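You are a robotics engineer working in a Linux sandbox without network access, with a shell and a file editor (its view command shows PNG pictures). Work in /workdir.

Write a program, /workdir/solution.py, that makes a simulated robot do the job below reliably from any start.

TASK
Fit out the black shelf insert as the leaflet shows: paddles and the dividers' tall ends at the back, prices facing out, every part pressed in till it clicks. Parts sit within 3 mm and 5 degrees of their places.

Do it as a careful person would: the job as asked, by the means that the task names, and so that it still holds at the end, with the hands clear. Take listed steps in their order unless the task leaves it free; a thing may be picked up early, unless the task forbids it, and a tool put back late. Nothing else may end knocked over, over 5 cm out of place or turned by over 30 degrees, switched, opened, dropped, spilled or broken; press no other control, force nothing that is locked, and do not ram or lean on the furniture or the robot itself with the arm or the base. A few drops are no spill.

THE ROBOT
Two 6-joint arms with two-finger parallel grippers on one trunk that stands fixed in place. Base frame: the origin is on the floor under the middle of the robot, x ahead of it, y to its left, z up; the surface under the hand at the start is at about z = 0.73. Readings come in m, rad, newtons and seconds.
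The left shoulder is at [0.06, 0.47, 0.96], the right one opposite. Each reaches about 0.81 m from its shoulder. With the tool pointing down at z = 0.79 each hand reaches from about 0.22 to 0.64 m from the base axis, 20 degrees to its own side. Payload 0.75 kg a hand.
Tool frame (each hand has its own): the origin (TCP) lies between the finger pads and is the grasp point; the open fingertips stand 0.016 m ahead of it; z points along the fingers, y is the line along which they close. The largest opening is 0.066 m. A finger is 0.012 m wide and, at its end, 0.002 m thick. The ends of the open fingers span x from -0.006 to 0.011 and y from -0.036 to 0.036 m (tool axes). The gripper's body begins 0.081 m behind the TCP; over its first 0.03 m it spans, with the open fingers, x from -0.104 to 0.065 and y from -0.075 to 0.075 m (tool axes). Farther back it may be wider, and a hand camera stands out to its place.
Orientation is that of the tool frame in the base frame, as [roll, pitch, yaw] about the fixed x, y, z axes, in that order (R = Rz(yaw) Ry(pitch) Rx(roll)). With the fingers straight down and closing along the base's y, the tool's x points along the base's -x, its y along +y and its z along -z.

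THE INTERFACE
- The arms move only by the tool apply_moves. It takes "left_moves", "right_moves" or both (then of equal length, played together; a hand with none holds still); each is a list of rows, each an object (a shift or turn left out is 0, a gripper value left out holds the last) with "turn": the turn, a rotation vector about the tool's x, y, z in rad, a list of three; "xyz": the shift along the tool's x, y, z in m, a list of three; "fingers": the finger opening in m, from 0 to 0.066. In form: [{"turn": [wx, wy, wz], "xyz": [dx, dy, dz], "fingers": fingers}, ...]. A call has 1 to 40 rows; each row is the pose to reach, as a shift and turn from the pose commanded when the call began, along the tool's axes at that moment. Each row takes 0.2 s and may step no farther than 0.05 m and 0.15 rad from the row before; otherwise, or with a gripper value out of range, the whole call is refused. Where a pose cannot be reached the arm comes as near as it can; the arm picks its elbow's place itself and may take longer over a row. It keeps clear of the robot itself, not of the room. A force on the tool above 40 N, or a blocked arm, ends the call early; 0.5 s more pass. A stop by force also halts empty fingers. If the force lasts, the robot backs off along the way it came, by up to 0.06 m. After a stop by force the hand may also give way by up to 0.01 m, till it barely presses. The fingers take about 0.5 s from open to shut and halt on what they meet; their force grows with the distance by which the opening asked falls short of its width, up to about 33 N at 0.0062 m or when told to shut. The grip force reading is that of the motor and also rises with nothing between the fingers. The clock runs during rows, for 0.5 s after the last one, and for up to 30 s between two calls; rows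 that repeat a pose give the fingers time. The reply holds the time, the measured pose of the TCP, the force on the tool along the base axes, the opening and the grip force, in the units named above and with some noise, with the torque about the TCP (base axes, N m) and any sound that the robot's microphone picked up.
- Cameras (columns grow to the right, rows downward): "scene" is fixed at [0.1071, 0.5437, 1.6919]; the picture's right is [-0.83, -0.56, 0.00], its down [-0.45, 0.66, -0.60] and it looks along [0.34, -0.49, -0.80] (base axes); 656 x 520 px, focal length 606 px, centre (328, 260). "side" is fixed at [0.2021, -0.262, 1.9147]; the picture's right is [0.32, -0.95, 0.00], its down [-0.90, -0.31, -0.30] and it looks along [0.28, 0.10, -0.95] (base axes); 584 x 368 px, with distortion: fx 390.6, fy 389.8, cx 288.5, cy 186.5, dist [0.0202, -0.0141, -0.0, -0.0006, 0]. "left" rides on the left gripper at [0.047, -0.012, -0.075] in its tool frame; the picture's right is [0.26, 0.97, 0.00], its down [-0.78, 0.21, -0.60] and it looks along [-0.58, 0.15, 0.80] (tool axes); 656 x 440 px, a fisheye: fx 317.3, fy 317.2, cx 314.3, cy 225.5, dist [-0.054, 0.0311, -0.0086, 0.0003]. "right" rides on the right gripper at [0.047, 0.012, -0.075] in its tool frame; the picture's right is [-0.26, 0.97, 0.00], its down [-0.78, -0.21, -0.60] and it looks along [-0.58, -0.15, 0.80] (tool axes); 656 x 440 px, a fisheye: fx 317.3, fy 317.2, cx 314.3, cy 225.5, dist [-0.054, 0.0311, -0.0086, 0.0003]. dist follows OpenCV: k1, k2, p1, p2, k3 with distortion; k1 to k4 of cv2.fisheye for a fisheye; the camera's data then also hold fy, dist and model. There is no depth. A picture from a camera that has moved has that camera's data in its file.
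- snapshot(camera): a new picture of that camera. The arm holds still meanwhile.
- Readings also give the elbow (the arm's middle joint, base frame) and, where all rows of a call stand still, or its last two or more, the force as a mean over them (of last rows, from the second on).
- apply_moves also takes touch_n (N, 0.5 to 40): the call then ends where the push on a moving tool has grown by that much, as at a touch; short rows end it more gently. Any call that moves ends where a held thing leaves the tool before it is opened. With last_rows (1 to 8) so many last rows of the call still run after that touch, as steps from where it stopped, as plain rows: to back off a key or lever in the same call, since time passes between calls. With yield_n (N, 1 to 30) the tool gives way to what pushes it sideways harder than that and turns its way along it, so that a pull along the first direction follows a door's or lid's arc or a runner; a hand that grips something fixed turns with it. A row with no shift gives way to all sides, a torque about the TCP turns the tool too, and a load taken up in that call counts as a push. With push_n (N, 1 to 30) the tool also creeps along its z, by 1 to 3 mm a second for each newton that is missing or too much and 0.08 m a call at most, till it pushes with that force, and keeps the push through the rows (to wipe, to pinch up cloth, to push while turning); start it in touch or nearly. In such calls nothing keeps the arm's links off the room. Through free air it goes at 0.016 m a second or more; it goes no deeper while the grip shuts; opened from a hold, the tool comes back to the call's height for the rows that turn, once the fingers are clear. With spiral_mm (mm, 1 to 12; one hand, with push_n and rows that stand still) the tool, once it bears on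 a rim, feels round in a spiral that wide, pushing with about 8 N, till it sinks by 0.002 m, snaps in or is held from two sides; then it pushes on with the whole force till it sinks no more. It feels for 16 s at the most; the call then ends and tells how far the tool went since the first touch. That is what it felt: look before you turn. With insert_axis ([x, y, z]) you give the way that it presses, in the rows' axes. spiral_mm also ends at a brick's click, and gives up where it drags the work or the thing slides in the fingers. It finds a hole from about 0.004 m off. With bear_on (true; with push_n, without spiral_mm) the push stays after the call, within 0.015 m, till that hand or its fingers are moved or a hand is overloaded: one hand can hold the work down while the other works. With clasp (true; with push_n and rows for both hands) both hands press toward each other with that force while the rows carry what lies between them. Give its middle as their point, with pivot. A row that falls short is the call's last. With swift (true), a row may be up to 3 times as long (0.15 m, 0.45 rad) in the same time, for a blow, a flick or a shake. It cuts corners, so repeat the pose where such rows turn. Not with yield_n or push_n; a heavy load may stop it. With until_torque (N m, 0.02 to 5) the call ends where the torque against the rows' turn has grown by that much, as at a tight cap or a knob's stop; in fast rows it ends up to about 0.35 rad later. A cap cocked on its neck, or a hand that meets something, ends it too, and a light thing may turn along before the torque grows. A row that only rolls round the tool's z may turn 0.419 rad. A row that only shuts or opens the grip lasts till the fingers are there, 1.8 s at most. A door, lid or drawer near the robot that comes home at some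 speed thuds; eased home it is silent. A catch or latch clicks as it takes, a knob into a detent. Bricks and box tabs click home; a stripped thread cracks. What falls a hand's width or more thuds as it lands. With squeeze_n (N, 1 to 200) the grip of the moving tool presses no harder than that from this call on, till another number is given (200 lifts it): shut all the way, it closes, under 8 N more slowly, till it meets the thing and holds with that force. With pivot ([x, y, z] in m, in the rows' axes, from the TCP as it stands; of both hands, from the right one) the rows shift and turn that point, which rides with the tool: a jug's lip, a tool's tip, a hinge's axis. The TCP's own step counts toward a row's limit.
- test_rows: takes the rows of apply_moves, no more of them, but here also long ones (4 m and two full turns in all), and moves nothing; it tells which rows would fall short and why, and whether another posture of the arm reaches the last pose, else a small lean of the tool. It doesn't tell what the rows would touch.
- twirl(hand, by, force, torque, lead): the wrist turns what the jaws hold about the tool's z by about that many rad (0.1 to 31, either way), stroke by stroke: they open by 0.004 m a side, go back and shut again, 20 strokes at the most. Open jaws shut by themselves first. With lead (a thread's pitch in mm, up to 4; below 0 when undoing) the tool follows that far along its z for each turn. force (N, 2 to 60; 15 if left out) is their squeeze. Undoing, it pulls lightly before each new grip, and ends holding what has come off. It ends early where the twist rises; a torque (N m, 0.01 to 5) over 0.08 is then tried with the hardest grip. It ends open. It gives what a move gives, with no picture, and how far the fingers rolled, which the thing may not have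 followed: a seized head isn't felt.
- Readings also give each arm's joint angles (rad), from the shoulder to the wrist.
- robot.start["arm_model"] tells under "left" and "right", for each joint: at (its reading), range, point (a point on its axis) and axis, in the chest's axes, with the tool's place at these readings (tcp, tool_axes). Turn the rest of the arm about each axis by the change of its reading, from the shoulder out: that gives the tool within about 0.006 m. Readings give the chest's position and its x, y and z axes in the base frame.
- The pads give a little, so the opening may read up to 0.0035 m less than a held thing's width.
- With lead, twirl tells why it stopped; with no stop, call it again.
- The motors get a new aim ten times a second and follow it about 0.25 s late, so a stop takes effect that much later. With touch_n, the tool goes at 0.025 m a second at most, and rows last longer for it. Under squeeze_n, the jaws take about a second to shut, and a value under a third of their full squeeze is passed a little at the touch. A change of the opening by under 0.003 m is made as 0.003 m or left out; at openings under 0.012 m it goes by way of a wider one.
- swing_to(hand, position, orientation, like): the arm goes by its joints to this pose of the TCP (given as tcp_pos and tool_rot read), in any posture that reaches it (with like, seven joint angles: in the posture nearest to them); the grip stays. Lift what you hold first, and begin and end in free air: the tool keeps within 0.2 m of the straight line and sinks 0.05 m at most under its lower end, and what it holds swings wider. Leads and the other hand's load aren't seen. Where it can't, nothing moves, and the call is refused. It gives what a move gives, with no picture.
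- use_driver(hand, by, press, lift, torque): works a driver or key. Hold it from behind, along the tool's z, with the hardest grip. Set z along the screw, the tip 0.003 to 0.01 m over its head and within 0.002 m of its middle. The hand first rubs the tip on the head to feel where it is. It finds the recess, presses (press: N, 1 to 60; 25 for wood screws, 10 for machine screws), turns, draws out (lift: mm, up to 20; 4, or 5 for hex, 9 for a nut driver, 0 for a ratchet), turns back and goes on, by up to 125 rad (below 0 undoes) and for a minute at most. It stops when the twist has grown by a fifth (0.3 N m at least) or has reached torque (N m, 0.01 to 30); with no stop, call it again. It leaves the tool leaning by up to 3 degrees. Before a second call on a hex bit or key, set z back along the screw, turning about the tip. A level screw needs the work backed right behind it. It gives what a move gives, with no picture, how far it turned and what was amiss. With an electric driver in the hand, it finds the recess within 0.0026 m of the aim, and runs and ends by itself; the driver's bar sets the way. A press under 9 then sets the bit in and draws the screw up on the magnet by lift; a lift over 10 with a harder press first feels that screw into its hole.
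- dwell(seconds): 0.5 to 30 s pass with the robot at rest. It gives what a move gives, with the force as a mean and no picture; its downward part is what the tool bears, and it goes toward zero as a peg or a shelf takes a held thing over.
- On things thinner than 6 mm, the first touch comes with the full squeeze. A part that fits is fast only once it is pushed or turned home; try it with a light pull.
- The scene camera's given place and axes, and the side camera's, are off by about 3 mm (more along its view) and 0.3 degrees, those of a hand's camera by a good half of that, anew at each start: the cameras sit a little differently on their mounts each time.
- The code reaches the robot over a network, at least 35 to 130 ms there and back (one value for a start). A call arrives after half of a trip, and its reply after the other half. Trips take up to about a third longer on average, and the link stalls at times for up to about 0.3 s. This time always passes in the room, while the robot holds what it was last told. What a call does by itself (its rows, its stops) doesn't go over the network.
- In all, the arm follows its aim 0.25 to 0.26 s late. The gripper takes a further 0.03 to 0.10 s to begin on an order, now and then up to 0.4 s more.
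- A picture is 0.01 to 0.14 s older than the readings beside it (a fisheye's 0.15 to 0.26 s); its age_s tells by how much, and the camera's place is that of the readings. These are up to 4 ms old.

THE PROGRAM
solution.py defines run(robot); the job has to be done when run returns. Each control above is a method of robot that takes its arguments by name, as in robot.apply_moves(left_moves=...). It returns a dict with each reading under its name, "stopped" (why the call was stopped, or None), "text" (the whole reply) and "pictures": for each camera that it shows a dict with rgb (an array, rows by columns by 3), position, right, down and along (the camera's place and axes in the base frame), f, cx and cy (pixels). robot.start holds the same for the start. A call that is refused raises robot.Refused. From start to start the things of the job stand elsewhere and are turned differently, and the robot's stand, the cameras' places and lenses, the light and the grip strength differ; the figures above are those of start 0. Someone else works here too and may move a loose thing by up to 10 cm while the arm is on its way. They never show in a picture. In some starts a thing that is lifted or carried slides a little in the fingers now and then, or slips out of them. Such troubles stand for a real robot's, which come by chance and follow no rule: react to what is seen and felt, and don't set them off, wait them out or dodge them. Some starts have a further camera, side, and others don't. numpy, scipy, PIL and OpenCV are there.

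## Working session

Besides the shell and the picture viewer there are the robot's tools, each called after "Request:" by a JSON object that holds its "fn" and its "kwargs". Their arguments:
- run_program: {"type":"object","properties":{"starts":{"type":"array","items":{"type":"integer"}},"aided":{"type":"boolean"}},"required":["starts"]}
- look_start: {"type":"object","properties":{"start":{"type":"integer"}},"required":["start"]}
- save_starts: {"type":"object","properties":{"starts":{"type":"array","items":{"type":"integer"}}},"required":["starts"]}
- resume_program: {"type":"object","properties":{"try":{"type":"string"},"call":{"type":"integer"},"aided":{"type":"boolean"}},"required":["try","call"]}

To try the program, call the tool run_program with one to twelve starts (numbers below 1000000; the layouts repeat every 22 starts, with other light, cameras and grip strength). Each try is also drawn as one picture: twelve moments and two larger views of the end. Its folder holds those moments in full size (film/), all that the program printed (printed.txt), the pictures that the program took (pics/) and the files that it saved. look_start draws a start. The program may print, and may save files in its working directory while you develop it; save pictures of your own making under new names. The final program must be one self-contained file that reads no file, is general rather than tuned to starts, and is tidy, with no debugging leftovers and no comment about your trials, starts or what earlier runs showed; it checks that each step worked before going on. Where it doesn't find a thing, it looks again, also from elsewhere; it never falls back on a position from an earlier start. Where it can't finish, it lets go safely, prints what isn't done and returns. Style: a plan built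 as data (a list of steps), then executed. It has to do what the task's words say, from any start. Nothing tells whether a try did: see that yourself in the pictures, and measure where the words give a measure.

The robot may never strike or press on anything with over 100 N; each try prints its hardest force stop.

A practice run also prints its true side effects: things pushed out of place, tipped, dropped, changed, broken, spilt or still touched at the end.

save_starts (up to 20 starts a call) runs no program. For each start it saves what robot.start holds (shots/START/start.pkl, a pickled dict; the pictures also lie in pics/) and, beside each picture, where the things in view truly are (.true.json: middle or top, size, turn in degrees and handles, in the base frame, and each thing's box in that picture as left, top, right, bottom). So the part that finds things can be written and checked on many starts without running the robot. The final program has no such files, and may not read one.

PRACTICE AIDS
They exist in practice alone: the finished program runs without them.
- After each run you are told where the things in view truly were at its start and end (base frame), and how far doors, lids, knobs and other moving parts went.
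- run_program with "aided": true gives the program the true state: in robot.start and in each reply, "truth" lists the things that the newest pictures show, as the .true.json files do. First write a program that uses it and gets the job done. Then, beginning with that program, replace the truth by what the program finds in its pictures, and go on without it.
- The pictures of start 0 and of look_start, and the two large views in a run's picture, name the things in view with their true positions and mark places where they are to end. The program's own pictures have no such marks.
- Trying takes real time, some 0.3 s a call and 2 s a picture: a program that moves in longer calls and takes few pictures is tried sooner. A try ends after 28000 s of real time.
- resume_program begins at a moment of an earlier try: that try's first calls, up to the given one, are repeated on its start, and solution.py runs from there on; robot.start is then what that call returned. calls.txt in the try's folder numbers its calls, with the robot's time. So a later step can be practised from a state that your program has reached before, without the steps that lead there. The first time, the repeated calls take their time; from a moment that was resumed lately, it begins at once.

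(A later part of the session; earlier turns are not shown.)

View /workdir/view/a.png

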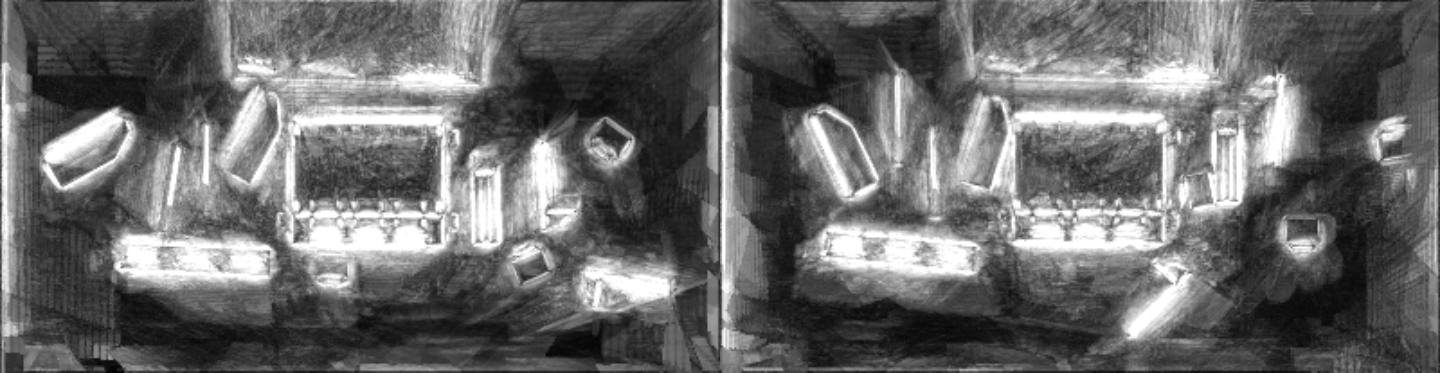

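```bash
cd /workdir; ls dev dev/src; wc -l dev/src/*.py
```

```text
dev:
an1.pkl
an1.py
an2.py
an3.py
ba.py
base.py
cal1.pkl
cal2.pkl
cal3.pkl
divider.pkl
e1.py
e2.py
e3.py
e4.py
fake.py
g1.py
g2.py
gen.py
gen2.py
geo0.pkl
geom.py
grip.pkl
ins.pkl
ins2.pkl
ins3.pkl
lib.py
m_ins.py
m_ins2.py
m_ins3.py
m_parts.py
mk.py
src
stop.pkl
t1.py
tab.py
tag.pkl
things1.pkl
things16.pkl
track.pkl
u.py
views.py
x1.py
x2.py
y1.py
y2.py
y3.py

dev/src:
a_core.py
b_shapes.py
c_arm.py
d_vision.py
e_find.py
f_room.py
h_eyes.py
  145 dev/src/a_core.py
  174 dev/src/b_shapes.py
  144 dev/src/c_arm.py
  227 dev/src/d_vision.py
  164 dev/src/e_find.py
  126 dev/src/f_room.py
  175 dev/src/h_eyes.py
 1155 total
```

```bash
cd /workdir/dev; cat src/a_core.py src/b_shapes.py
```

```text
"""Fits out the shelf insert with tracks, dividers, front stops and lane tags, as the leaflet shows.

The arms calibrate themselves on the insert, the parts are found by matching their edges in the
hand cameras' pictures, and a planner chooses the grips and regrips that bring each to its seat.
Lengths are in m and angles in rad, except in the shape tables, which are in mm.
"""
import functools
import itertools
from collections import namedtuple

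import cv2
import numpy as np
from scipy.linalg import block_diag
from scipy.optimize import least_squares
from scipy.sparse.csgraph import dijkstra
from scipy.spatial import ConvexHull
from scipy.spatial.transform import Rotation

MM = 0.001
DEG = np.pi / 180
X, Y, Z = range(3)
UP = np.array([0.0, 0.0, 1.0])


class Setback(Exception):
    """A step did not work as planned; it may be tried again after a new look."""


# ---------------------------------------------------------------- poses
# All of these also take stacks of poses.

def rot(axis, angle):
    angle = np.asarray(angle, float)
    i, j = (axis + 1) % 3, (axis + 2) % 3
    out = np.zeros(angle.shape + (3, 3))
    out[..., axis, axis] = 1
    out[..., i, i] = out[..., j, j] = np.cos(angle)
    out[..., j, i] = np.sin(angle)
    out[..., i, j] = -np.sin(angle)
    return out


def pose(rotation=np.eye(3), position=(0, 0, 0)):
    rotation, position = np.asarray(rotation, float), np.asarray(position, float)
    out = np.zeros(np.broadcast_shapes(rotation.shape[:-2], position.shape[:-1]) + (4, 4))
    out[..., :3, :3], out[..., :3, 3], out[..., 3, 3] = rotation, position, 1
    return out


def shift(position):
    return pose(position=position)


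def inverse(frame):
    back = np.swapaxes(frame[..., :3, :3], -1, -2)
    return pose(back, -(back @ frame[..., :3, 3:])[..., 0])


def moved(frame, points):
    points = np.asarray(points, float)
    origin = frame[..., :3, 3] if points.ndim == 1 else frame[..., None, :3, 3]
    return points @ np.swapaxes(frame[..., :3, :3], -1, -2) + origin


def from_twist(twist):
    """The pose for a rotation vector followed by a shift."""
    twist = np.asarray(twist, float)
    return pose(Rotation.from_rotvec(twist[..., :3]).as_matrix(), twist[..., 3:])


def to_twist(frame):
    return np.concatenate([Rotation.from_matrix(frame[..., :3, :3]).as_rotvec(), frame[..., :3, 3]], -1)


def length(vectors):
    return np.linalg.norm(vectors, axis=-1)


def unit(vectors):
    return vectors / (length(vectors)[..., None] + 1e-12)


def apart(first, second):
    """The distance and the angle between two poses."""
    twist = to_twist(inverse(first) @ second)
    return length(twist[..., 3:]), length(twist[..., :3])


# ---------------------------------------------------------------- kinematics
# Joints: waist, shoulder, elbow, forearm roll, wrist bend, tool roll. The wrist is only ever bent
# one way, so that each pose has one posture and no path crosses the wrist's singularity.

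UPPER_ARM, FOREARM, HAND_LENGTH, ELBOW_SET = 0.30594, 0.3, 0.1997, 0.1974
JOINT_LOW = np.array([-1.9, -1.2, 0.52, -2.9, 0.28, -2.9])
JOINT_HIGH = np.array([1.9, 1.12, 2.9, 2.9, 2.08, 2.9])


def links(q):
    """Frames of upper arm, forearm and tool, seen from the shoulder; z runs along each."""
    q = np.asarray(q, float)
    waist = rot(Z, q[..., 0])
    upper = waist @ rot(Y, q[..., 1] + ELBOW_SET)
    fore = waist @ rot(Y, q[..., 1] + q[..., 2]) @ rot(Z, q[..., 3])
    tool = fore @ rot(Y, q[..., 4]) @ rot(Z, q[..., 5])
    elbow = UPPER_ARM * upper[..., Z]
    return pose(upper), pose(fore, elbow), pose(tool, elbow + FOREARM * fore[..., Z] + HAND_LENGTH * tool[..., Z])


def posture(tool):
    """The joint angles for a tool pose seen from the shoulder; NaN where it is out of reach."""
    wrist = tool[..., :3, 3] - HAND_LENGTH * tool[..., :3, Z]
    with np.errstate(invalid='ignore'):
        bend = np.arccos(((wrist ** 2).sum(-1) - UPPER_ARM ** 2 - FOREARM ** 2) / (2 * UPPER_ARM * FOREARM))
    waist = np.arctan2(wrist[..., Y], wrist[..., X])
    lean = (np.arctan2(length(wrist[..., :2]), wrist[..., Z])
            - np.arctan2(FOREARM * np.sin(bend), UPPER_ARM + FOREARM * np.cos(bend)))
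    rest = rot(Y, -lean - bend) @ rot(Z, -waist) @ tool[..., :3, :3]
    return np.stack([waist, lean - ELBOW_SET, bend + ELBOW_SET, np.arctan2(rest[..., 1, 2], rest[..., 0, 2]),
                     np.arccos(np.clip(rest[..., 2, 2], -1, 1)), np.arctan2(rest[..., 2, 1], -rest[..., 2, 0])], -1)


def joint_room(q):
    """How far the nearest joint is from the end of its usable range; negative beyond it."""
    return np.nan_to_num(np.minimum(q - JOINT_LOW, JOINT_HIGH - q).min(-1), nan=-1.0)


def joint_lines(q):
    """The direction of each joint's axis and a point on it."""
    upper, fore, tool = links(q)
    wrist = moved(fore, [0, 0, FOREARM])
    axes = [UP, upper[:3, Y], upper[:3, Y], fore[:3, Z], fore[:3, Y], tool[:3, Z]]
    return np.array(axes), np.array([np.zeros(3), np.zeros(3), fore[:3, 3], wrist, wrist, wrist])


def joint_torques(q, point, force):
    axes, points = joint_lines(q)
    return (axes * np.cross(point - points, force)).sum(1)


def weight_torques(q):
    upper, fore, tool = links(q)
    masses = [(0.8, moved(upper, [0, 0, 0.214]), 2), (0.73, moved(fore, [0, 0, 0.189]), 4),
              (0.71, moved(tool, [-0.02, 0, -0.104]), 6)]
    return sum(joint_torques(q, centre, -9.81 * mass * UP) * (np.arange(6) < carriers)
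               for mass, centre, carriers in masses)
# ---------------------------------------------------------------- shapes

def box(xs, ys, zs):
    return np.array(list(itertools.product(xs, ys, zs)), float)


def prism(axis, ends, outline):
    return np.array([np.insert(np.array(corner, float), axis, end) for end in ends for corner in outline])


class Shape:
    """A union of convex solids, each given by its corners in mm; shades tell paints apart."""

    def __init__(self, solids, shades=None, step=3):
        self.solids = [np.asarray(solid, float) * MM for solid in solids]
        self.shades = np.zeros(len(solids)) if shades is None else np.array(shades)
        faces = [np.unique(ConvexHull(solid).equations.round(7) + 0.0, axis=0) for solid in self.solids]
        most = max(map(len, faces))
        self.planes = np.array([face[np.minimum(np.arange(most), len(face) - 1)] for face in faces])
        self.corners = np.vstack(self.solids)
        self.low, self.high = self.corners.min(0), self.corners.max(0)
        self.middle = (self.low + self.high) / 2
        points, tangents = [], []
        for solid, face in zip(self.solids, faces):
            touching = np.abs(solid @ face[:, :3].T + face[:, 3]) < 1e-6
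            for i, j in itertools.combinations(range(len(solid)), 2):
                if (touching[i] & touching[j]).sum() >= 2:
                    count = max(1, round(length(solid[j] - solid[i]) / (step * MM)))
                    points += list(solid[i] + np.outer((np.arange(count) + 0.5) / count, solid[j] - solid[i]))
                    tangents += [unit(solid[j] - solid[i])] * count
        outside = self.distance(np.array(points)) > -1e-5
        self.points, self.tangents = np.array(points)[outside], np.array(tangents)[outside]

    def distance(self, points, limit=1.0):
        """A lower bound of the points' distance from the shape; it is close where below the limit."""
        out = np.maximum(self.low - points, points - self.high).max(-1)
        near = out < limit
        heights = points[near] @ self.planes[..., :3].reshape(-1, 3).T + self.planes[..., 3].ravel()
        out[near] = np.maximum(out[near], heights.reshape(-1, *self.planes.shape[:2]).max(2).min(1))
        return out

    def cast(self, eye, rays):
        """Where rays first meet the shape: the range, the face's normal and its shade."""
        height = self.planes[..., :3] @ eye + self.planes[..., 3]
        slope = (rays @ self.planes[..., :3].reshape(-1, 3).T).reshape(len(rays), *height.shape)
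        crossing = -height / np.where(slope == 0, 1e-12, slope)
        entries = np.where(slope < 0, crossing, -np.inf)
        enter, leave = entries.max(2), np.where(slope >= 0, crossing, np.inf).min(2)
        enter = np.where((enter < leave) & (enter > 0), enter, 9.0)
        each, solid = np.arange(len(rays)), enter.argmin(1)
        return enter[each, solid], self.planes[solid, entries[each, solid].argmax(1), :3], self.shades[solid]

    def skin(self, step):
        """Points all over the surface, about this many mm apart."""
        points = [self.corners]
        for solid in self.solids:
            for a, b, c in solid[ConvexHull(solid).simplices]:
                count = int(max(length(b - a), length(c - a), length(c - b)) / (0.5 * step * MM)) + 1
                i, j = np.triu_indices(count + 1)
                points.append(a + np.outer(i, b - a) / count + np.outer(j - i, c - a) / count)
        points = np.vstack(points)
        points = points[self.distance(points) > -1e-5]
        return points[np.unique(np.floor(points / (step * MM)), axis=0, return_index=True)[1]]

    def resting(self, down):
        """The pose, with its middle over the origin, in which it lies on the side that is nearest to down."""
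        faces = ConvexHull(self.corners).equations
        face = faces[(faces[:, :3] @ down).argmax()]
        turn = Rotation.align_vectors([-UP], [face[:3]])[0].as_matrix()
        return pose(turn, np.r_[-(turn @ self.middle)[:2], -face[3]])


class Thing:
    """Something in the room. Its x points to its back, y to its left and z up from its underside."""

    def __init__(self, kind, frame, shape=None):
        self.kind, self.frame, self.shape = kind, frame, shape or SHAPES[kind]
        self.colour = None

    @property
    def middle(self):
        return moved(self.frame, self.shape.middle)

    def distance(self, points, limit=1.0):
        return self.shape.distance(moved(inverse(self.frame), points), limit)

    def cast(self, eye, rays):
        return self.shape.cast(moved(inverse(self.frame), eye), rays @ self.frame[:3, :3])


LANES = (70, 0, -70)
DIVIDER_LINES = (105, 35, -35, -105)
STOP_ROW, TAG_ROW = -90.5, -121
INSERT_HEIGHT = 20
RACK_SLOTS, RACK_FLOOR = (88, 0, -88), 8
LEAFLET_LEAN = 30 * DEG
LEAFLET_LANES, LEAFLET_TAG_ROW = (-95, -127, -159), 25


def insert_shape():
    def ridge(middle, width, eaves, top, flat):
        return [(middle + side * half / 2, z) for side in (-1, 1) for half, z in ((width, 0), (width, eaves), (flat, top))]

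    def wall(inner, side, width, flat):
        return [(inner, 0), (inner, 4), (inner + side * (width - flat), 7), (inner + side * width, 7), (inner + side * width, 0)]

    ribs = []
    for side in (-1, 1):
        ribs.append(prism(Y, (-125, 125), ridge(side * 78.5, 6, 5, 8, 2.3)))
        ribs.append(prism(X, (53, 77.5), ridge(side * 117.5, 4, 4.4, 7, 1.7)))
        ribs.append(ribs[-1] * [-1, 1, 1])
        for lane in LANES:
            ribs.append(prism(X, (53, 77.5), ridge(lane + side * 22.5, 4, 4.4, 7, 1.7)))
            ribs.append(ribs[-1] * [-1, 1, 1])
            ribs.append(prism(X, (-99.5, -78.5), wall(lane + side * 20.5, side, 4, 2.3)))
            ribs.append(prism(X, (-128, -114), wall(lane + side * 29.5, side, 3, 1.5)))
            ribs.append(prism(Y, (lane - 29.5, lane + 29.5), wall(TAG_ROW + side * 4, side, 3, 1.5)))
    ribs += [prism(Y, (lane - 24.5, lane + 24.5), wall(-99.5, -1, 4, 2.3)) for lane in LANES]
    return Shape([box((-128.4, 80.5), (-125, 125), (-INSERT_HEIGHT, 0))] + ribs, [0.4] + [1.2] * len(ribs), step=5)


def leaflet_shape():
    def paint(layer, outline):
        return prism(X, (-0.05 * layer, 1), outline)

    def patch(layer, ys, zs):
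        return paint(layer, list(itertools.product(ys, zs)))

    solids = [box((0, 3), (-210, 210), (0, 305)), patch(1, (-185, -70), (21, 117)),
              paint(1, [(193, 206), (168, 237), (107, 217), (105, 205), (132, 183)])]
    solids += [patch(2, (lane - 20.5, lane - 11.5), (46, 115)) for lane in LEAFLET_LANES + (-63,)]
    return Shape([solid @ rot(Y, LEAFLET_LEAN).T for solid in solids], [0, 1, 1] + [0] * 4, step=8)


GUSSET = [(46, 1), (69, 1), (69, 27), (48, 46), (46, 46)]
SHAPES = {
    'insert': insert_shape(),
    'brackets': Shape([box((x - 12, x + 12), (-149, 149), (-INSERT_HEIGHT, -13)) for x in (-92, 46)]),
    'leaflet': leaflet_shape(),
    'rack': Shape([box((-22, 22), (-125, 125), (0, RACK_FLOOR))]
                  + [box((-8, 8), (slot - 33.5, slot + 33.5), (1, 18)) for slot in RACK_SLOTS], step=5),
    'track': Shape([box((-75, 75), (-20, 20), (0, 6)), box((42, 47), (-19, 19), (1, 58)),
                    prism(Y, (8.5, 10.5), GUSSET), prism(Y, (-10.5, -8.5), GUSSET)]),
    'divider': Shape([box((-75, 75), (-10, 10), (0, 4)),
                      prism(Y, (-2, 2), [(-75, 1), (75, 1), (75, 60), (-30, 60), (-75, 30)])]),
    'stop': Shape([box((-8.5, 8.5), (-20, 20), (0, 8)), box((-1.5, 1.5), (-29, 29), (8, 52))], step=2),
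    'tag': Shape([box((-3.5, 3.5), (-29, 29), (0, 38))], step=2),
}

# The hand, in the tool's frame. A finger's sections are z, x from and to, and y from and to, counted from its pad.
FINGER_SECTIONS = [(16, -3.5, 10, 0, 2.5), (-20, -17, 17, 2, 19.5), (-42, -26, 25, 4, 26), (-55, -27, 28, 4, 27),
                   (-74, -22, 22, 4, 27)]
FINGER = np.vstack([box(section[1:3], section[3:], section[:1]) for section in FINGER_SECTIONS])
FINGERTIP = np.array([3.2, 0, 16]) * MM
PALM = [np.vstack([box((-22, 18), (-76, 76), (-110, -72)), box((-35, 28), (-30, 30), (-110, -72))]),
        box((-115, -58), (-24, 24), (-142, -88)), box((-60, -25), (-15, 15), (-140, -105)),
        box((25, 65), (-24, 24), (-96, -71)), box((-30, 30), (-30, 30), (-205, -110))]
LINKS = [Shape([box((-45, 30), (-35, 35), (0, 330))]), Shape([box((-32, 32), (-36, 36), (-20, 255))])]
FINGER_SKIN = Shape([FINGER]).skin(4)
FINGER_SKIN = np.vstack([FINGER_SKIN[FINGER_SKIN[:, Z] > -0.02], [p for p in Shape([FINGER]).skin(8) if p[Z] < -0.018]])
PALM_SKIN = Shape(PALM).skin(14)
LINK_SKINS = [link.skin(35) for link in LINKS]
HAND_MARGINS = np.r_[np.tile(np.interp(FINGER_SKIN[:, Z], [-0.05, 0.005], [4, 0.7]), 2), np.full(len(PALM_SKIN), 7)] * MM


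def hand_skin(gap):
    finger = FINGER_SKIN + [0, gap / 2, 0]
    return np.vstack([finger, finger * [1, -1, 1], PALM_SKIN])


@functools.lru_cache(None)
def hand_shape(gap_mm):
    finger = FINGER + [0, gap_mm / 2, 0]
    return Shape([finger, finger * [1, -1, 1]] + PALM, step=50)
```

```bash
cd /workdir/dev; cat src/c_arm.py src/d_vision.py
```

```text
# ---------------------------------------------------------------- arm control

SHOULDER = np.array([0.06, 0.47, 0.96])
OPEN = 0.066
STIFFNESS = np.array([60.0, 265.0, 400.0, 78.0, 110.0, 15.0])
RUN_IN = np.array([5, 8, 14, 20, 20, 20]) * 1e-3
FAST = 0.21


class Lag:
    """How far a joint rests from its aim, by sag and friction; it is learnt while the arm moves."""

    START = np.array([[0, 0, -2.5, 0], [0, 3.5, -7, -1.8], [0, 2.5, -5, -0.6],
                      [0, 13, -2.5, 0], [0, 8, -4, 0], [0, 0, -2, 0]]) * 1e-3
    DOUBT = np.array([[1, 0, 2, 0], [3, 1, 4, 0.8], [2, 1, 3, 1], [1, 5, 2, 2], [1, 8, 2, 2], [1, 10, 2, 2]]) * 1e-3
    SCATTER = 2e-3

    def __init__(self):
        self.weights = self.START.copy()
        self.spread = np.array([np.diag(doubt ** 2) for doubt in self.DOUBT])

    @staticmethod
    def terms(q, way):
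        load = weight_torques(q)
        return np.stack([np.ones(6), load, way, way * np.abs(load)], 1)

    def __call__(self, q, way):
        return (self.weights * self.terms(q, way)).sum(1)

    def learn(self, q, way, seen, joints):
        terms, miss = self.terms(q, way), seen - self(q, way)
        for j in np.nonzero(joints)[0]:
            reach = self.spread[j] @ terms[j]
            gain = reach / (terms[j] @ reach + self.SCATTER ** 2 + miss[j] ** 2 / 4)
            self.weights[j] += gain * miss[j]
            self.spread[j] -= np.outer(gain, reach)


class Arm:
    """One arm. Its postures q are true joint angles: the readings plus the calibrated offsets."""

    def __init__(self, robot, name):
        self.robot, self.name = robot, name
        self.side = 1 if name == 'left' else -1
        self.shoulder = shift(SHOULDER * [1, self.side, 1])
        self.base, self.offset = self.shoulder, np.zeros(6)
        self.camera = self.given_camera = None
        self.lag = Lag()
        self.held = None
        self.sounds = []
        self.take(robot.start)
        self.aim = self.reading.copy()

    def take(self, reply):
        rotation = Rotation.from_euler('xyz', reply[self.name + '_tool_rot']).as_matrix()
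        self.read_tool = pose(rotation, reply[self.name + '_tcp_pos'])
        self.reading = posture(inverse(self.shoulder) @ self.read_tool)
        self.gap = reply[self.name + '_finger_gap']
        self.force = np.array(reply[self.name + '_ft_force'])
        self.reply = reply

    @property
    def q(self):
        return self.reading + self.offset

    def tool(self, q=None):
        return self.base @ links(self.q if q is None else q)[2]

    def solve(self, tool):
        return posture(inverse(self.base) @ tool)

    def skin(self, q, gap=None):
        """Points on the hand, then on the two links, in these postures."""
        upper, fore, tool = (self.base @ frame for frame in links(q))
        return np.concatenate([moved(tool, hand_skin(self.gap if gap is None else gap)),
                               moved(upper, LINK_SKINS[0]), moved(fore, LINK_SKINS[1])], -2)

    def bodies(self, q=None, gap=None):
        frames = [self.base @ frame for frame in links(self.q if q is None else q)]
        shapes = LINKS + [hand_shape(round((self.gap if gap is None else gap) / MM))]
        return [Thing('arm', frame, shape) for frame, shape in zip(frames, shapes)]

    def aim_for(self, q, way=np.zeros(6)):
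        """The aim that brings the joints to q when they turn this way; with no way, that rests them there."""
        return q - self.offset - self.lag(q, way)

    def rows(self, aims, speeds):
        """Cuts a line through joint aims into rows, within what a row may step."""
        aims, speeds = np.array([self.aim] + list(aims)), np.array(speeds)
        tools = links(np.linspace(aims[:-1], aims[1:], 9))[2]
        distance, angle = (8 * step.reshape(8, -1).max(0)
                           for step in apart(tools[:-1].reshape(-1, 4, 4), tools[1:].reshape(-1, 4, 4)))
        angle = np.maximum(angle, np.abs(np.diff(aims, axis=0)).max(1))
        times = np.cumsum(np.r_[0, np.maximum(distance / (0.2 * speeds), angle / np.minimum(1.2 * speeds, 0.13)) + 1e-9])
        ticks = np.linspace(0, times[-1], int(times[-1]) + 2)[1:]
        return [np.array([np.interp(tick, times, joint) for joint in aims.T]) for tick in ticks]

    def play(self, rows, fingers=None):
        while rows:
            twists = to_twist(inverse(links(self.aim)[2]) @ links(np.array(rows[:40]))[2])
            count = int(np.cumprod(length(twists[:, :3]) < 2.8).sum())
            moves = [{'turn': twist[:3].tolist(), 'xyz': twist[3:].tolist()} for twist in twists[:count]]
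            if fingers is not None:
                moves[0]['fingers'] = float(fingers)
            reply = self.robot.apply_moves(**{self.name + '_moves': moves})
            self.take(reply)
            if reply['stopped']:
                raise Setback(f'the {self.name} arm was stopped: {reply["stopped"]}')
            self.aim, rows = rows[count - 1], rows[count:]

    def go(self, path, speed, fingers=None, free=True):
        """Follows a path of postures and rests at its end. Speed is one number or one for each leg."""
        here, aims, speeds, run = self.q, [], [], np.zeros(6)
        for q, pace in zip(path, np.broadcast_to(speed, len(path))):
            way = np.sign(q - here)
            aims += [self.aim_for(here, way), self.aim_for(q, way)]
            speeds += [FAST, pace]
            run, here = run * (np.sign(run) == way) + q - here, q
        rows = self.rows(aims, speeds)
        rest = self.aim_for(here)
        self.play(rows + [rows[-1]] * 3 + [(rows[-1] + rest) / 2, rest], fingers)
        if free:
            self.lag.learn(here, way, self.reading - rows[-1], np.abs(run) > RUN_IN)

    def line(self, tool, start=None):
        """The postures along a straight move of the tool."""
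        start = self.tool() if start is None else start
        twist = to_twist(inverse(start) @ tool)
        shares = np.linspace(0, 1, int(length(twist[3:]) / 0.012 + length(twist[:3]) / 0.1) + 2)[1:]
        return self.solve(start @ from_twist(np.outer(shares, twist)))

    def slide(self, tool, speed=0.05, fingers=None, free=True):
        path = self.line(tool)
        if joint_room(path).min() < -0.12:
            raise Setback(f'the {self.name} arm cannot reach that')
        self.go(path, speed, fingers, free)

    def swing(self, q):
        """Goes to a posture by the joints, which also makes the aim known again after a stop."""
        self.aim = self.aim_for(q)
        tool = self.shoulder @ links(self.aim)[2]
        like = np.insert(self.aim * np.where([1, 0, 0, 1, 0, 1], -self.side, 1), 2, 0)
        self.take(self.robot.swing_to(hand=self.name, position=tool[:3, 3].tolist(), like=like.tolist(),
                                      orientation=Rotation.from_matrix(tool[:3, :3]).as_euler('xyz').tolist()))
# ---------------------------------------------------------------- seeing

IMAGE_CIRCLE = 1.0
ARM_DOT_SIZES = np.r_[np.tile(np.where(FINGER_SKIN[:, Z] > -0.02, 3.2, 6), 2), np.full(len(PALM_SKIN), 12),
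                      np.full(sum(map(len, LINK_SKINS)), 30)] * MM
CAMERA_DOUBT = np.array([0.003] * 3 + [0.0006] * 3)
FIXED_CAMERA_DOUBT = np.array([0.006] * 3 + [0.004] * 3)
UNCALIBRATED_DOUBT = np.array([0.06] * 3 + [0.015] * 3)

Edges = namedtuple('Edges', 'points pixels normals contrast')


def sample(image, pixels, how=cv2.INTER_LINEAR):
    """The image's values at these pixels; zero outside it."""
    flat = np.clip(pixels, -9, 9999).reshape(-1, 2).astype(np.float32)
    rows = np.resize(flat, (len(flat) // 1000 + 1, 1000, 2))
    values = cv2.remap(image, rows, None, how).reshape((-1,) + image.shape[2:])
    return values[:len(flat)].reshape(pixels.shape[:-1] + image.shape[2:])


def edge_field(image):
    """The edges' directions as doubled angles, each with a strength that levels off at one."""
    gx, gy = (np.atleast_3d(cv2.Sobel(image, cv2.CV_32F, *order)) / 8 for order in ((1, 0), (0, 1)))
    xx, yy, xy = (gx * gx).mean(2), (gy * gy).mean(2), (gx * gy).mean(2)
    return np.dstack([xx - yy, 2 * xy]) / (xx + yy + 2.0 ** 2)[..., None]


class View:
    """A picture with its camera's pose, how sure that pose is, and where the arms stand in the way."""

    def __init__(self, picture, frame, doubt, arms, owner=None):
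        self.rgb, self.frame = picture['rgb'], frame
        self.certainty = np.diag(doubt ** -2.0)
        self.focal = np.array([picture['f'], picture.get('fy', picture['f'])])
        self.centre = np.array([picture['cx'], picture['cy']])
        self.fisheye = picture.get('model') == 'fisheye'
        self.bend = picture.get('dist', np.zeros(5))
        self.image = cv2.GaussianBlur(16 * np.sqrt(self.rgb.astype(np.float32)), (0, 0), 0.7)
        self.fields = {}
        self.sight = self.sight_past(arms, owner)

    def sight_past(self, arms, owner):
        """For each pixel, how far one sees before an arm is in the way."""
        sight = np.full(self.rgb.shape[:2], 5, np.float32)
        fingers = 2 * len(FINGER_SKIN)
        dots = [np.c_[arm.skin(arm.q), ARM_DOT_SIZES][len(HAND_MARGINS) * (arm is owner):] for arm in arms]
        for *point, size in sorted(np.vstack(dots), key=lambda dot: -length(dot[:3] - self.frame[:3, 3])):
            local = (point - self.frame[:3, 3]) @ self.frame[:3, :3]
            if local[Z] > 0.45 * length(local):
                cv2.circle(sight, self.lens(local).round().astype(int), round(self.focal[0] * size / length(local)),
                           float(length(local)), -1)
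        if owner:
            for finger in np.split(moved(inverse(self.frame), owner.skin(owner.q)[:fingers]), 2):
                outline = cv2.convexHull(self.lens(finger[finger[:, Z] > 0.012]).round().astype(np.int32))
                cv2.fillConvexPoly(sight, outline, 0)
                cv2.polylines(sight, [outline], True, 0, 12)
            rows, columns = np.indices(sight.shape)
            sight[np.hypot(columns - self.centre[0], rows - self.centre[1]) > IMAGE_CIRCLE * self.focal[0]] = 0
        sight[:5] = sight[-5:] = sight[:, :5] = sight[:, -5:] = 0
        return sight

    def lens(self, local):
        k = self.bend
        if self.fisheye:
            radius = np.hypot(local[..., X], local[..., Y]) + 1e-12
            angle = np.minimum(np.arctan2(radius, local[..., Z]), 1.5)
            square = angle * angle
            scale = angle * (1 + square * (k[0] + square * (k[1] + square * (k[2] + square * k[3])))) / radius
            return local[..., :2] * scale[..., None] * self.focal + self.centre
        flat = np.clip(local[..., :2] / np.maximum(local[..., Z:], 1e-3), -1.3, 1.3)
        square = (flat * flat).sum(-1, keepdims=True)
        scale = 1 + square * (k[0] + square * (k[1] + square * k[4])) + 2 * (flat * [k[3], k[2]]).sum(-1, keepdims=True)
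        return (flat * scale + square * [k[3], k[2]]) * self.focal + self.centre

    def project(self, points):
        return self.lens(moved(inverse(self.frame), points))

    def shows(self, points, others=()):
        eye = self.frame[:3, 3]
        ranges = length(points - eye)
        shown = sample(self.sight, self.project(points), cv2.INTER_NEAREST) > ranges + 0.002
        return shown & unhidden(eye, points, others)

    def field(self, blur):
        if blur not in self.fields:
            self.fields[blur] = cv2.GaussianBlur(edge_field(self.image) * (self.sight > 0)[..., None], (0, 0), blur)
        return self.fields[blur]

    def edges(self, thing, others=(), most=500):
        """The points of the thing's edges that this view shows, and which way the brightness rises across them."""
        shape = thing.shape
        picked = np.nonzero(self.shows(moved(thing.frame, shape.points), [o for o in others if o is not thing]))[0]
        picked = picked[np.random.default_rng(0).permutation(len(picked))[:2 * most]]
        points, tangents = shape.points[picked], shape.tangents[picked]
        eye = moved(inverse(thing.frame), self.frame[:3, 3])
        rays = unit(points - eye)
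        across = np.cross(rays, tangents)
        (range_a, normal_a, shade_a), (range_b, normal_b, shade_b) = (
            shape.cast(eye, rays + side * 1.5e-4 * unit(across)) for side in (-1, 1))
        visible = np.abs(np.minimum(range_a, range_b) - length(points - eye)) < 0.0012
        smooth = (np.abs(range_a - range_b) < 0.002) & ((normal_a * normal_b).sum(1) > 0.99) & (shade_a == shade_b)
        keep = np.nonzero(visible & ~smooth & (length(across) > 0.3))[0][:most]
        pixels, ahead, beside = (self.project(moved(thing.frame, (points + 1e-4 * step)[keep]))
                                 for step in (0, tangents, unit(across)))
        normals = unit(ahead - pixels)[:, ::-1] * [-1, 1]
        normals *= np.sign((normals * (beside - pixels)).sum(1))[:, None]
        contrast = np.where(range_b > 8, 2, shade_b * normal_b[:, Z]) - np.where(range_a > 8, 2, shade_a * normal_a[:, Z])
        return Edges(points[keep], pixels, normals, contrast[keep] * (thing.kind == 'insert'))

    def nearest_edges(self, edges, reach):
        """How many pixels off each point the picture's edge lies, and how clear that edge is."""
        steps = np.arange(-reach - 1, reach + 1.01, 0.5)
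        line = edges.pixels[:, None] + steps[:, None] * edges.normals[:, None]
        along = 1.5 * edges.normals[:, None, ::-1] * [1, -1]
        profile = sum(sample(self.image, line + side * along) for side in (-1, 0, 1)) / 3
        slope = profile[:, 2:] - profile[:, :-2]
        strength = np.sqrt((slope * slope).mean(2)) * (edges.contrast[:, None] * slope.sum(2) >= 0)
        before, here, after = strength[:, :-2], strength[:, 1:-1], strength[:, 2:]
        merit = ((here >= before) & (here > after) & (here > 1.5)) * np.sqrt(np.minimum(here, 20))
        merit = merit * np.exp(-0.5 * (steps[2:-2] / (0.6 * reach)) ** 2)
        best = np.arange(len(merit)), merit.argmax(1)
        before, here, after = before[best], here[best], after[best]
        offsets = steps[2:-2][best[1]] + 0.25 * (before - after) / np.minimum(before - 2 * here + after, -1e-6)
        return offsets * (merit[best] > 0), (merit[best] > 0) * np.minimum(here / 5, 1)

    def pixel_rates(self, points, normals):
        """How the points move across their edges with a turn and shift in the camera's frame."""
        local = moved(inverse(self.frame), points)
        pixels = self.lens(local)
        rates = np.stack([((self.lens(local + 1e-5 * axis) - pixels) * normals).sum(1) / 1e-5 for axis in np.eye(3)], 1)
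        return np.hstack([np.cross(local, rates), rates])


def picture_frame(picture):
    axes = np.array([picture['right'], picture['down'], picture['along']]).T
    return pose(Rotation.from_matrix(axes).as_matrix(), picture['position'])


def unhidden(eye, points, things):
    clear, ranges = np.ones(len(points), bool), length(points - eye)
    rays = unit(points - eye)
    for thing in things:
        passing = clear & (length(np.cross(rays, thing.middle - eye)) < length(thing.shape.high - thing.shape.middle))
        if passing.any():
            clear[passing] = thing.cast(eye, rays[passing])[0] > ranges[passing] - 0.001
    return clear


def carry(frame):
    """The matrix that takes a turn and shift given in this frame into the frame it stands in."""
    turn = frame[:3, :3]
    return np.block([[turn, np.zeros((3, 3))], [np.cross(frame[:3, 3], turn.T).T, turn]])


def search(thing, views, others, changes, blur):
    """Gives the thing that one of these changes of pose with which its edges match the pictures best."""
    frames, scores = changes @ thing.frame, 0
    for view in views:
        edges = view.edges(thing, others, most=int(np.clip(6e5 / len(frames), 40, 200)))
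        nx, ny = edges.normals.T
        found = sample(view.field(blur), view.lens(moved(inverse(view.frame) @ frames, edges.points)))
        scores = scores + (found * np.stack([nx * nx - ny * ny, 2 * nx * ny], 1)).sum((1, 2))
    thing.frame = frames[np.argmax(scores)]


def changes_about(frame, **ranges):
    """A grid of changes of pose in this frame's axes; each range is a half width and a step."""
    axes = [np.arange(-round(half / step), round(half / step) + 1) * step
            for half, step in (ranges.get(name, (0, 1)) for name in ('roll', 'pitch', 'yaw', 'x', 'y', 'z'))]
    return frame @ from_twist(np.stack(np.meshgrid(*axes), -1).reshape(-1, 6)) @ inverse(frame)


def align(thing, views, others, frame, doubt, expected=None, reaches=(5, 5, 3, 3, 2, 2)):
    """Fits the thing's edges to the pictures, and lets each camera give a little as well.

    The pose is held to the expected one by the doubt, a turn and shift in the given frame.
    Returns the cameras' fitted poses and how much the pictures tell about each.
    """
    expected = thing.frame if expected is None else expected
    state = np.zeros((len(views) + 1, 6))
    state[0] = to_twist(inverse(frame) @ thing.frame @ inverse(expected) @ frame)
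    cameras = [view.frame for view in views]
    prior = block_diag(np.diag(np.asarray(doubt) ** -2.0), *[view.certainty for view in views])
    for reach in reaches:
        rates, offsets, weights = [], [], []
        for i, view in enumerate(views):
            view.frame = cameras[i] @ from_twist(state[i + 1])
            edges = view.edges(thing, others)
            offset, clearness = view.nearest_edges(edges, reach)
            rate = np.zeros((len(offset),) + state.shape)
            rate[:, i + 1] = -view.pixel_rates(moved(thing.frame, edges.points), edges.normals)
            rate[:, 0] = -rate[:, i + 1] @ carry(inverse(view.frame) @ frame)
            view.frame = cameras[i]
            rates.append(rate.reshape(len(offset), state.size))
            offsets.append(offset)
            weights.append(clearness * min(1.0, 100 / (len(offset) + 1)))
        rates, offsets, weights = np.vstack(rates), np.concatenate(offsets), np.concatenate(weights)
        step = np.zeros(state.size)
        for _ in range(4):
            weighted = rates.T * (weights / (1 + ((offsets - rates @ step) / (0.3 * reach)) ** 2))
            step = np.linalg.solve(weighted @ rates + prior, weighted @ offsets - prior @ state.ravel())
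        state += step.reshape(state.shape)
        thing.frame = frame @ from_twist(state[0]) @ inverse(frame) @ expected
    told = (weighted @ rates).reshape(state.shape * 2)
    return [(camera @ from_twist(state[i + 1]), told[i + 1, :, i + 1]) for i, camera in enumerate(cameras)]


def agreement(thing, views, others):
    """The share of the thing's visible edge points that the pictures bear out, and their number."""
    found, count = 0.0, 0
    for view in views:
        edges = view.edges(thing, others)
        nx, ny = edges.normals.T
        offsets, clearness = view.nearest_edges(edges, 3)
        field = sample(view.field(0.8), edges.pixels + offsets[:, None] * edges.normals)
        along = (unit(field) * np.stack([nx * nx - ny * ny, 2 * nx * ny], 1)).sum(1) > 0.7
        found += (np.sqrt(clearness) * along * np.clip(2.2 - np.abs(offsets), 0, 1)).sum()
        count += len(offsets)
    return found / (count + 10), count


def pin(view, insert, others):
    """Corrects the view's pose by the insert, as far as it shows."""
    if len(view.edges(insert, others).points) > 40:
        (view.frame, told), = align(Thing('insert', insert.frame), [view], [o for o in others if o is not insert],
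                                    insert.frame, [1e-6] * 6, reaches=(4, 3, 2, 2))
        view.certainty = view.certainty + told
```

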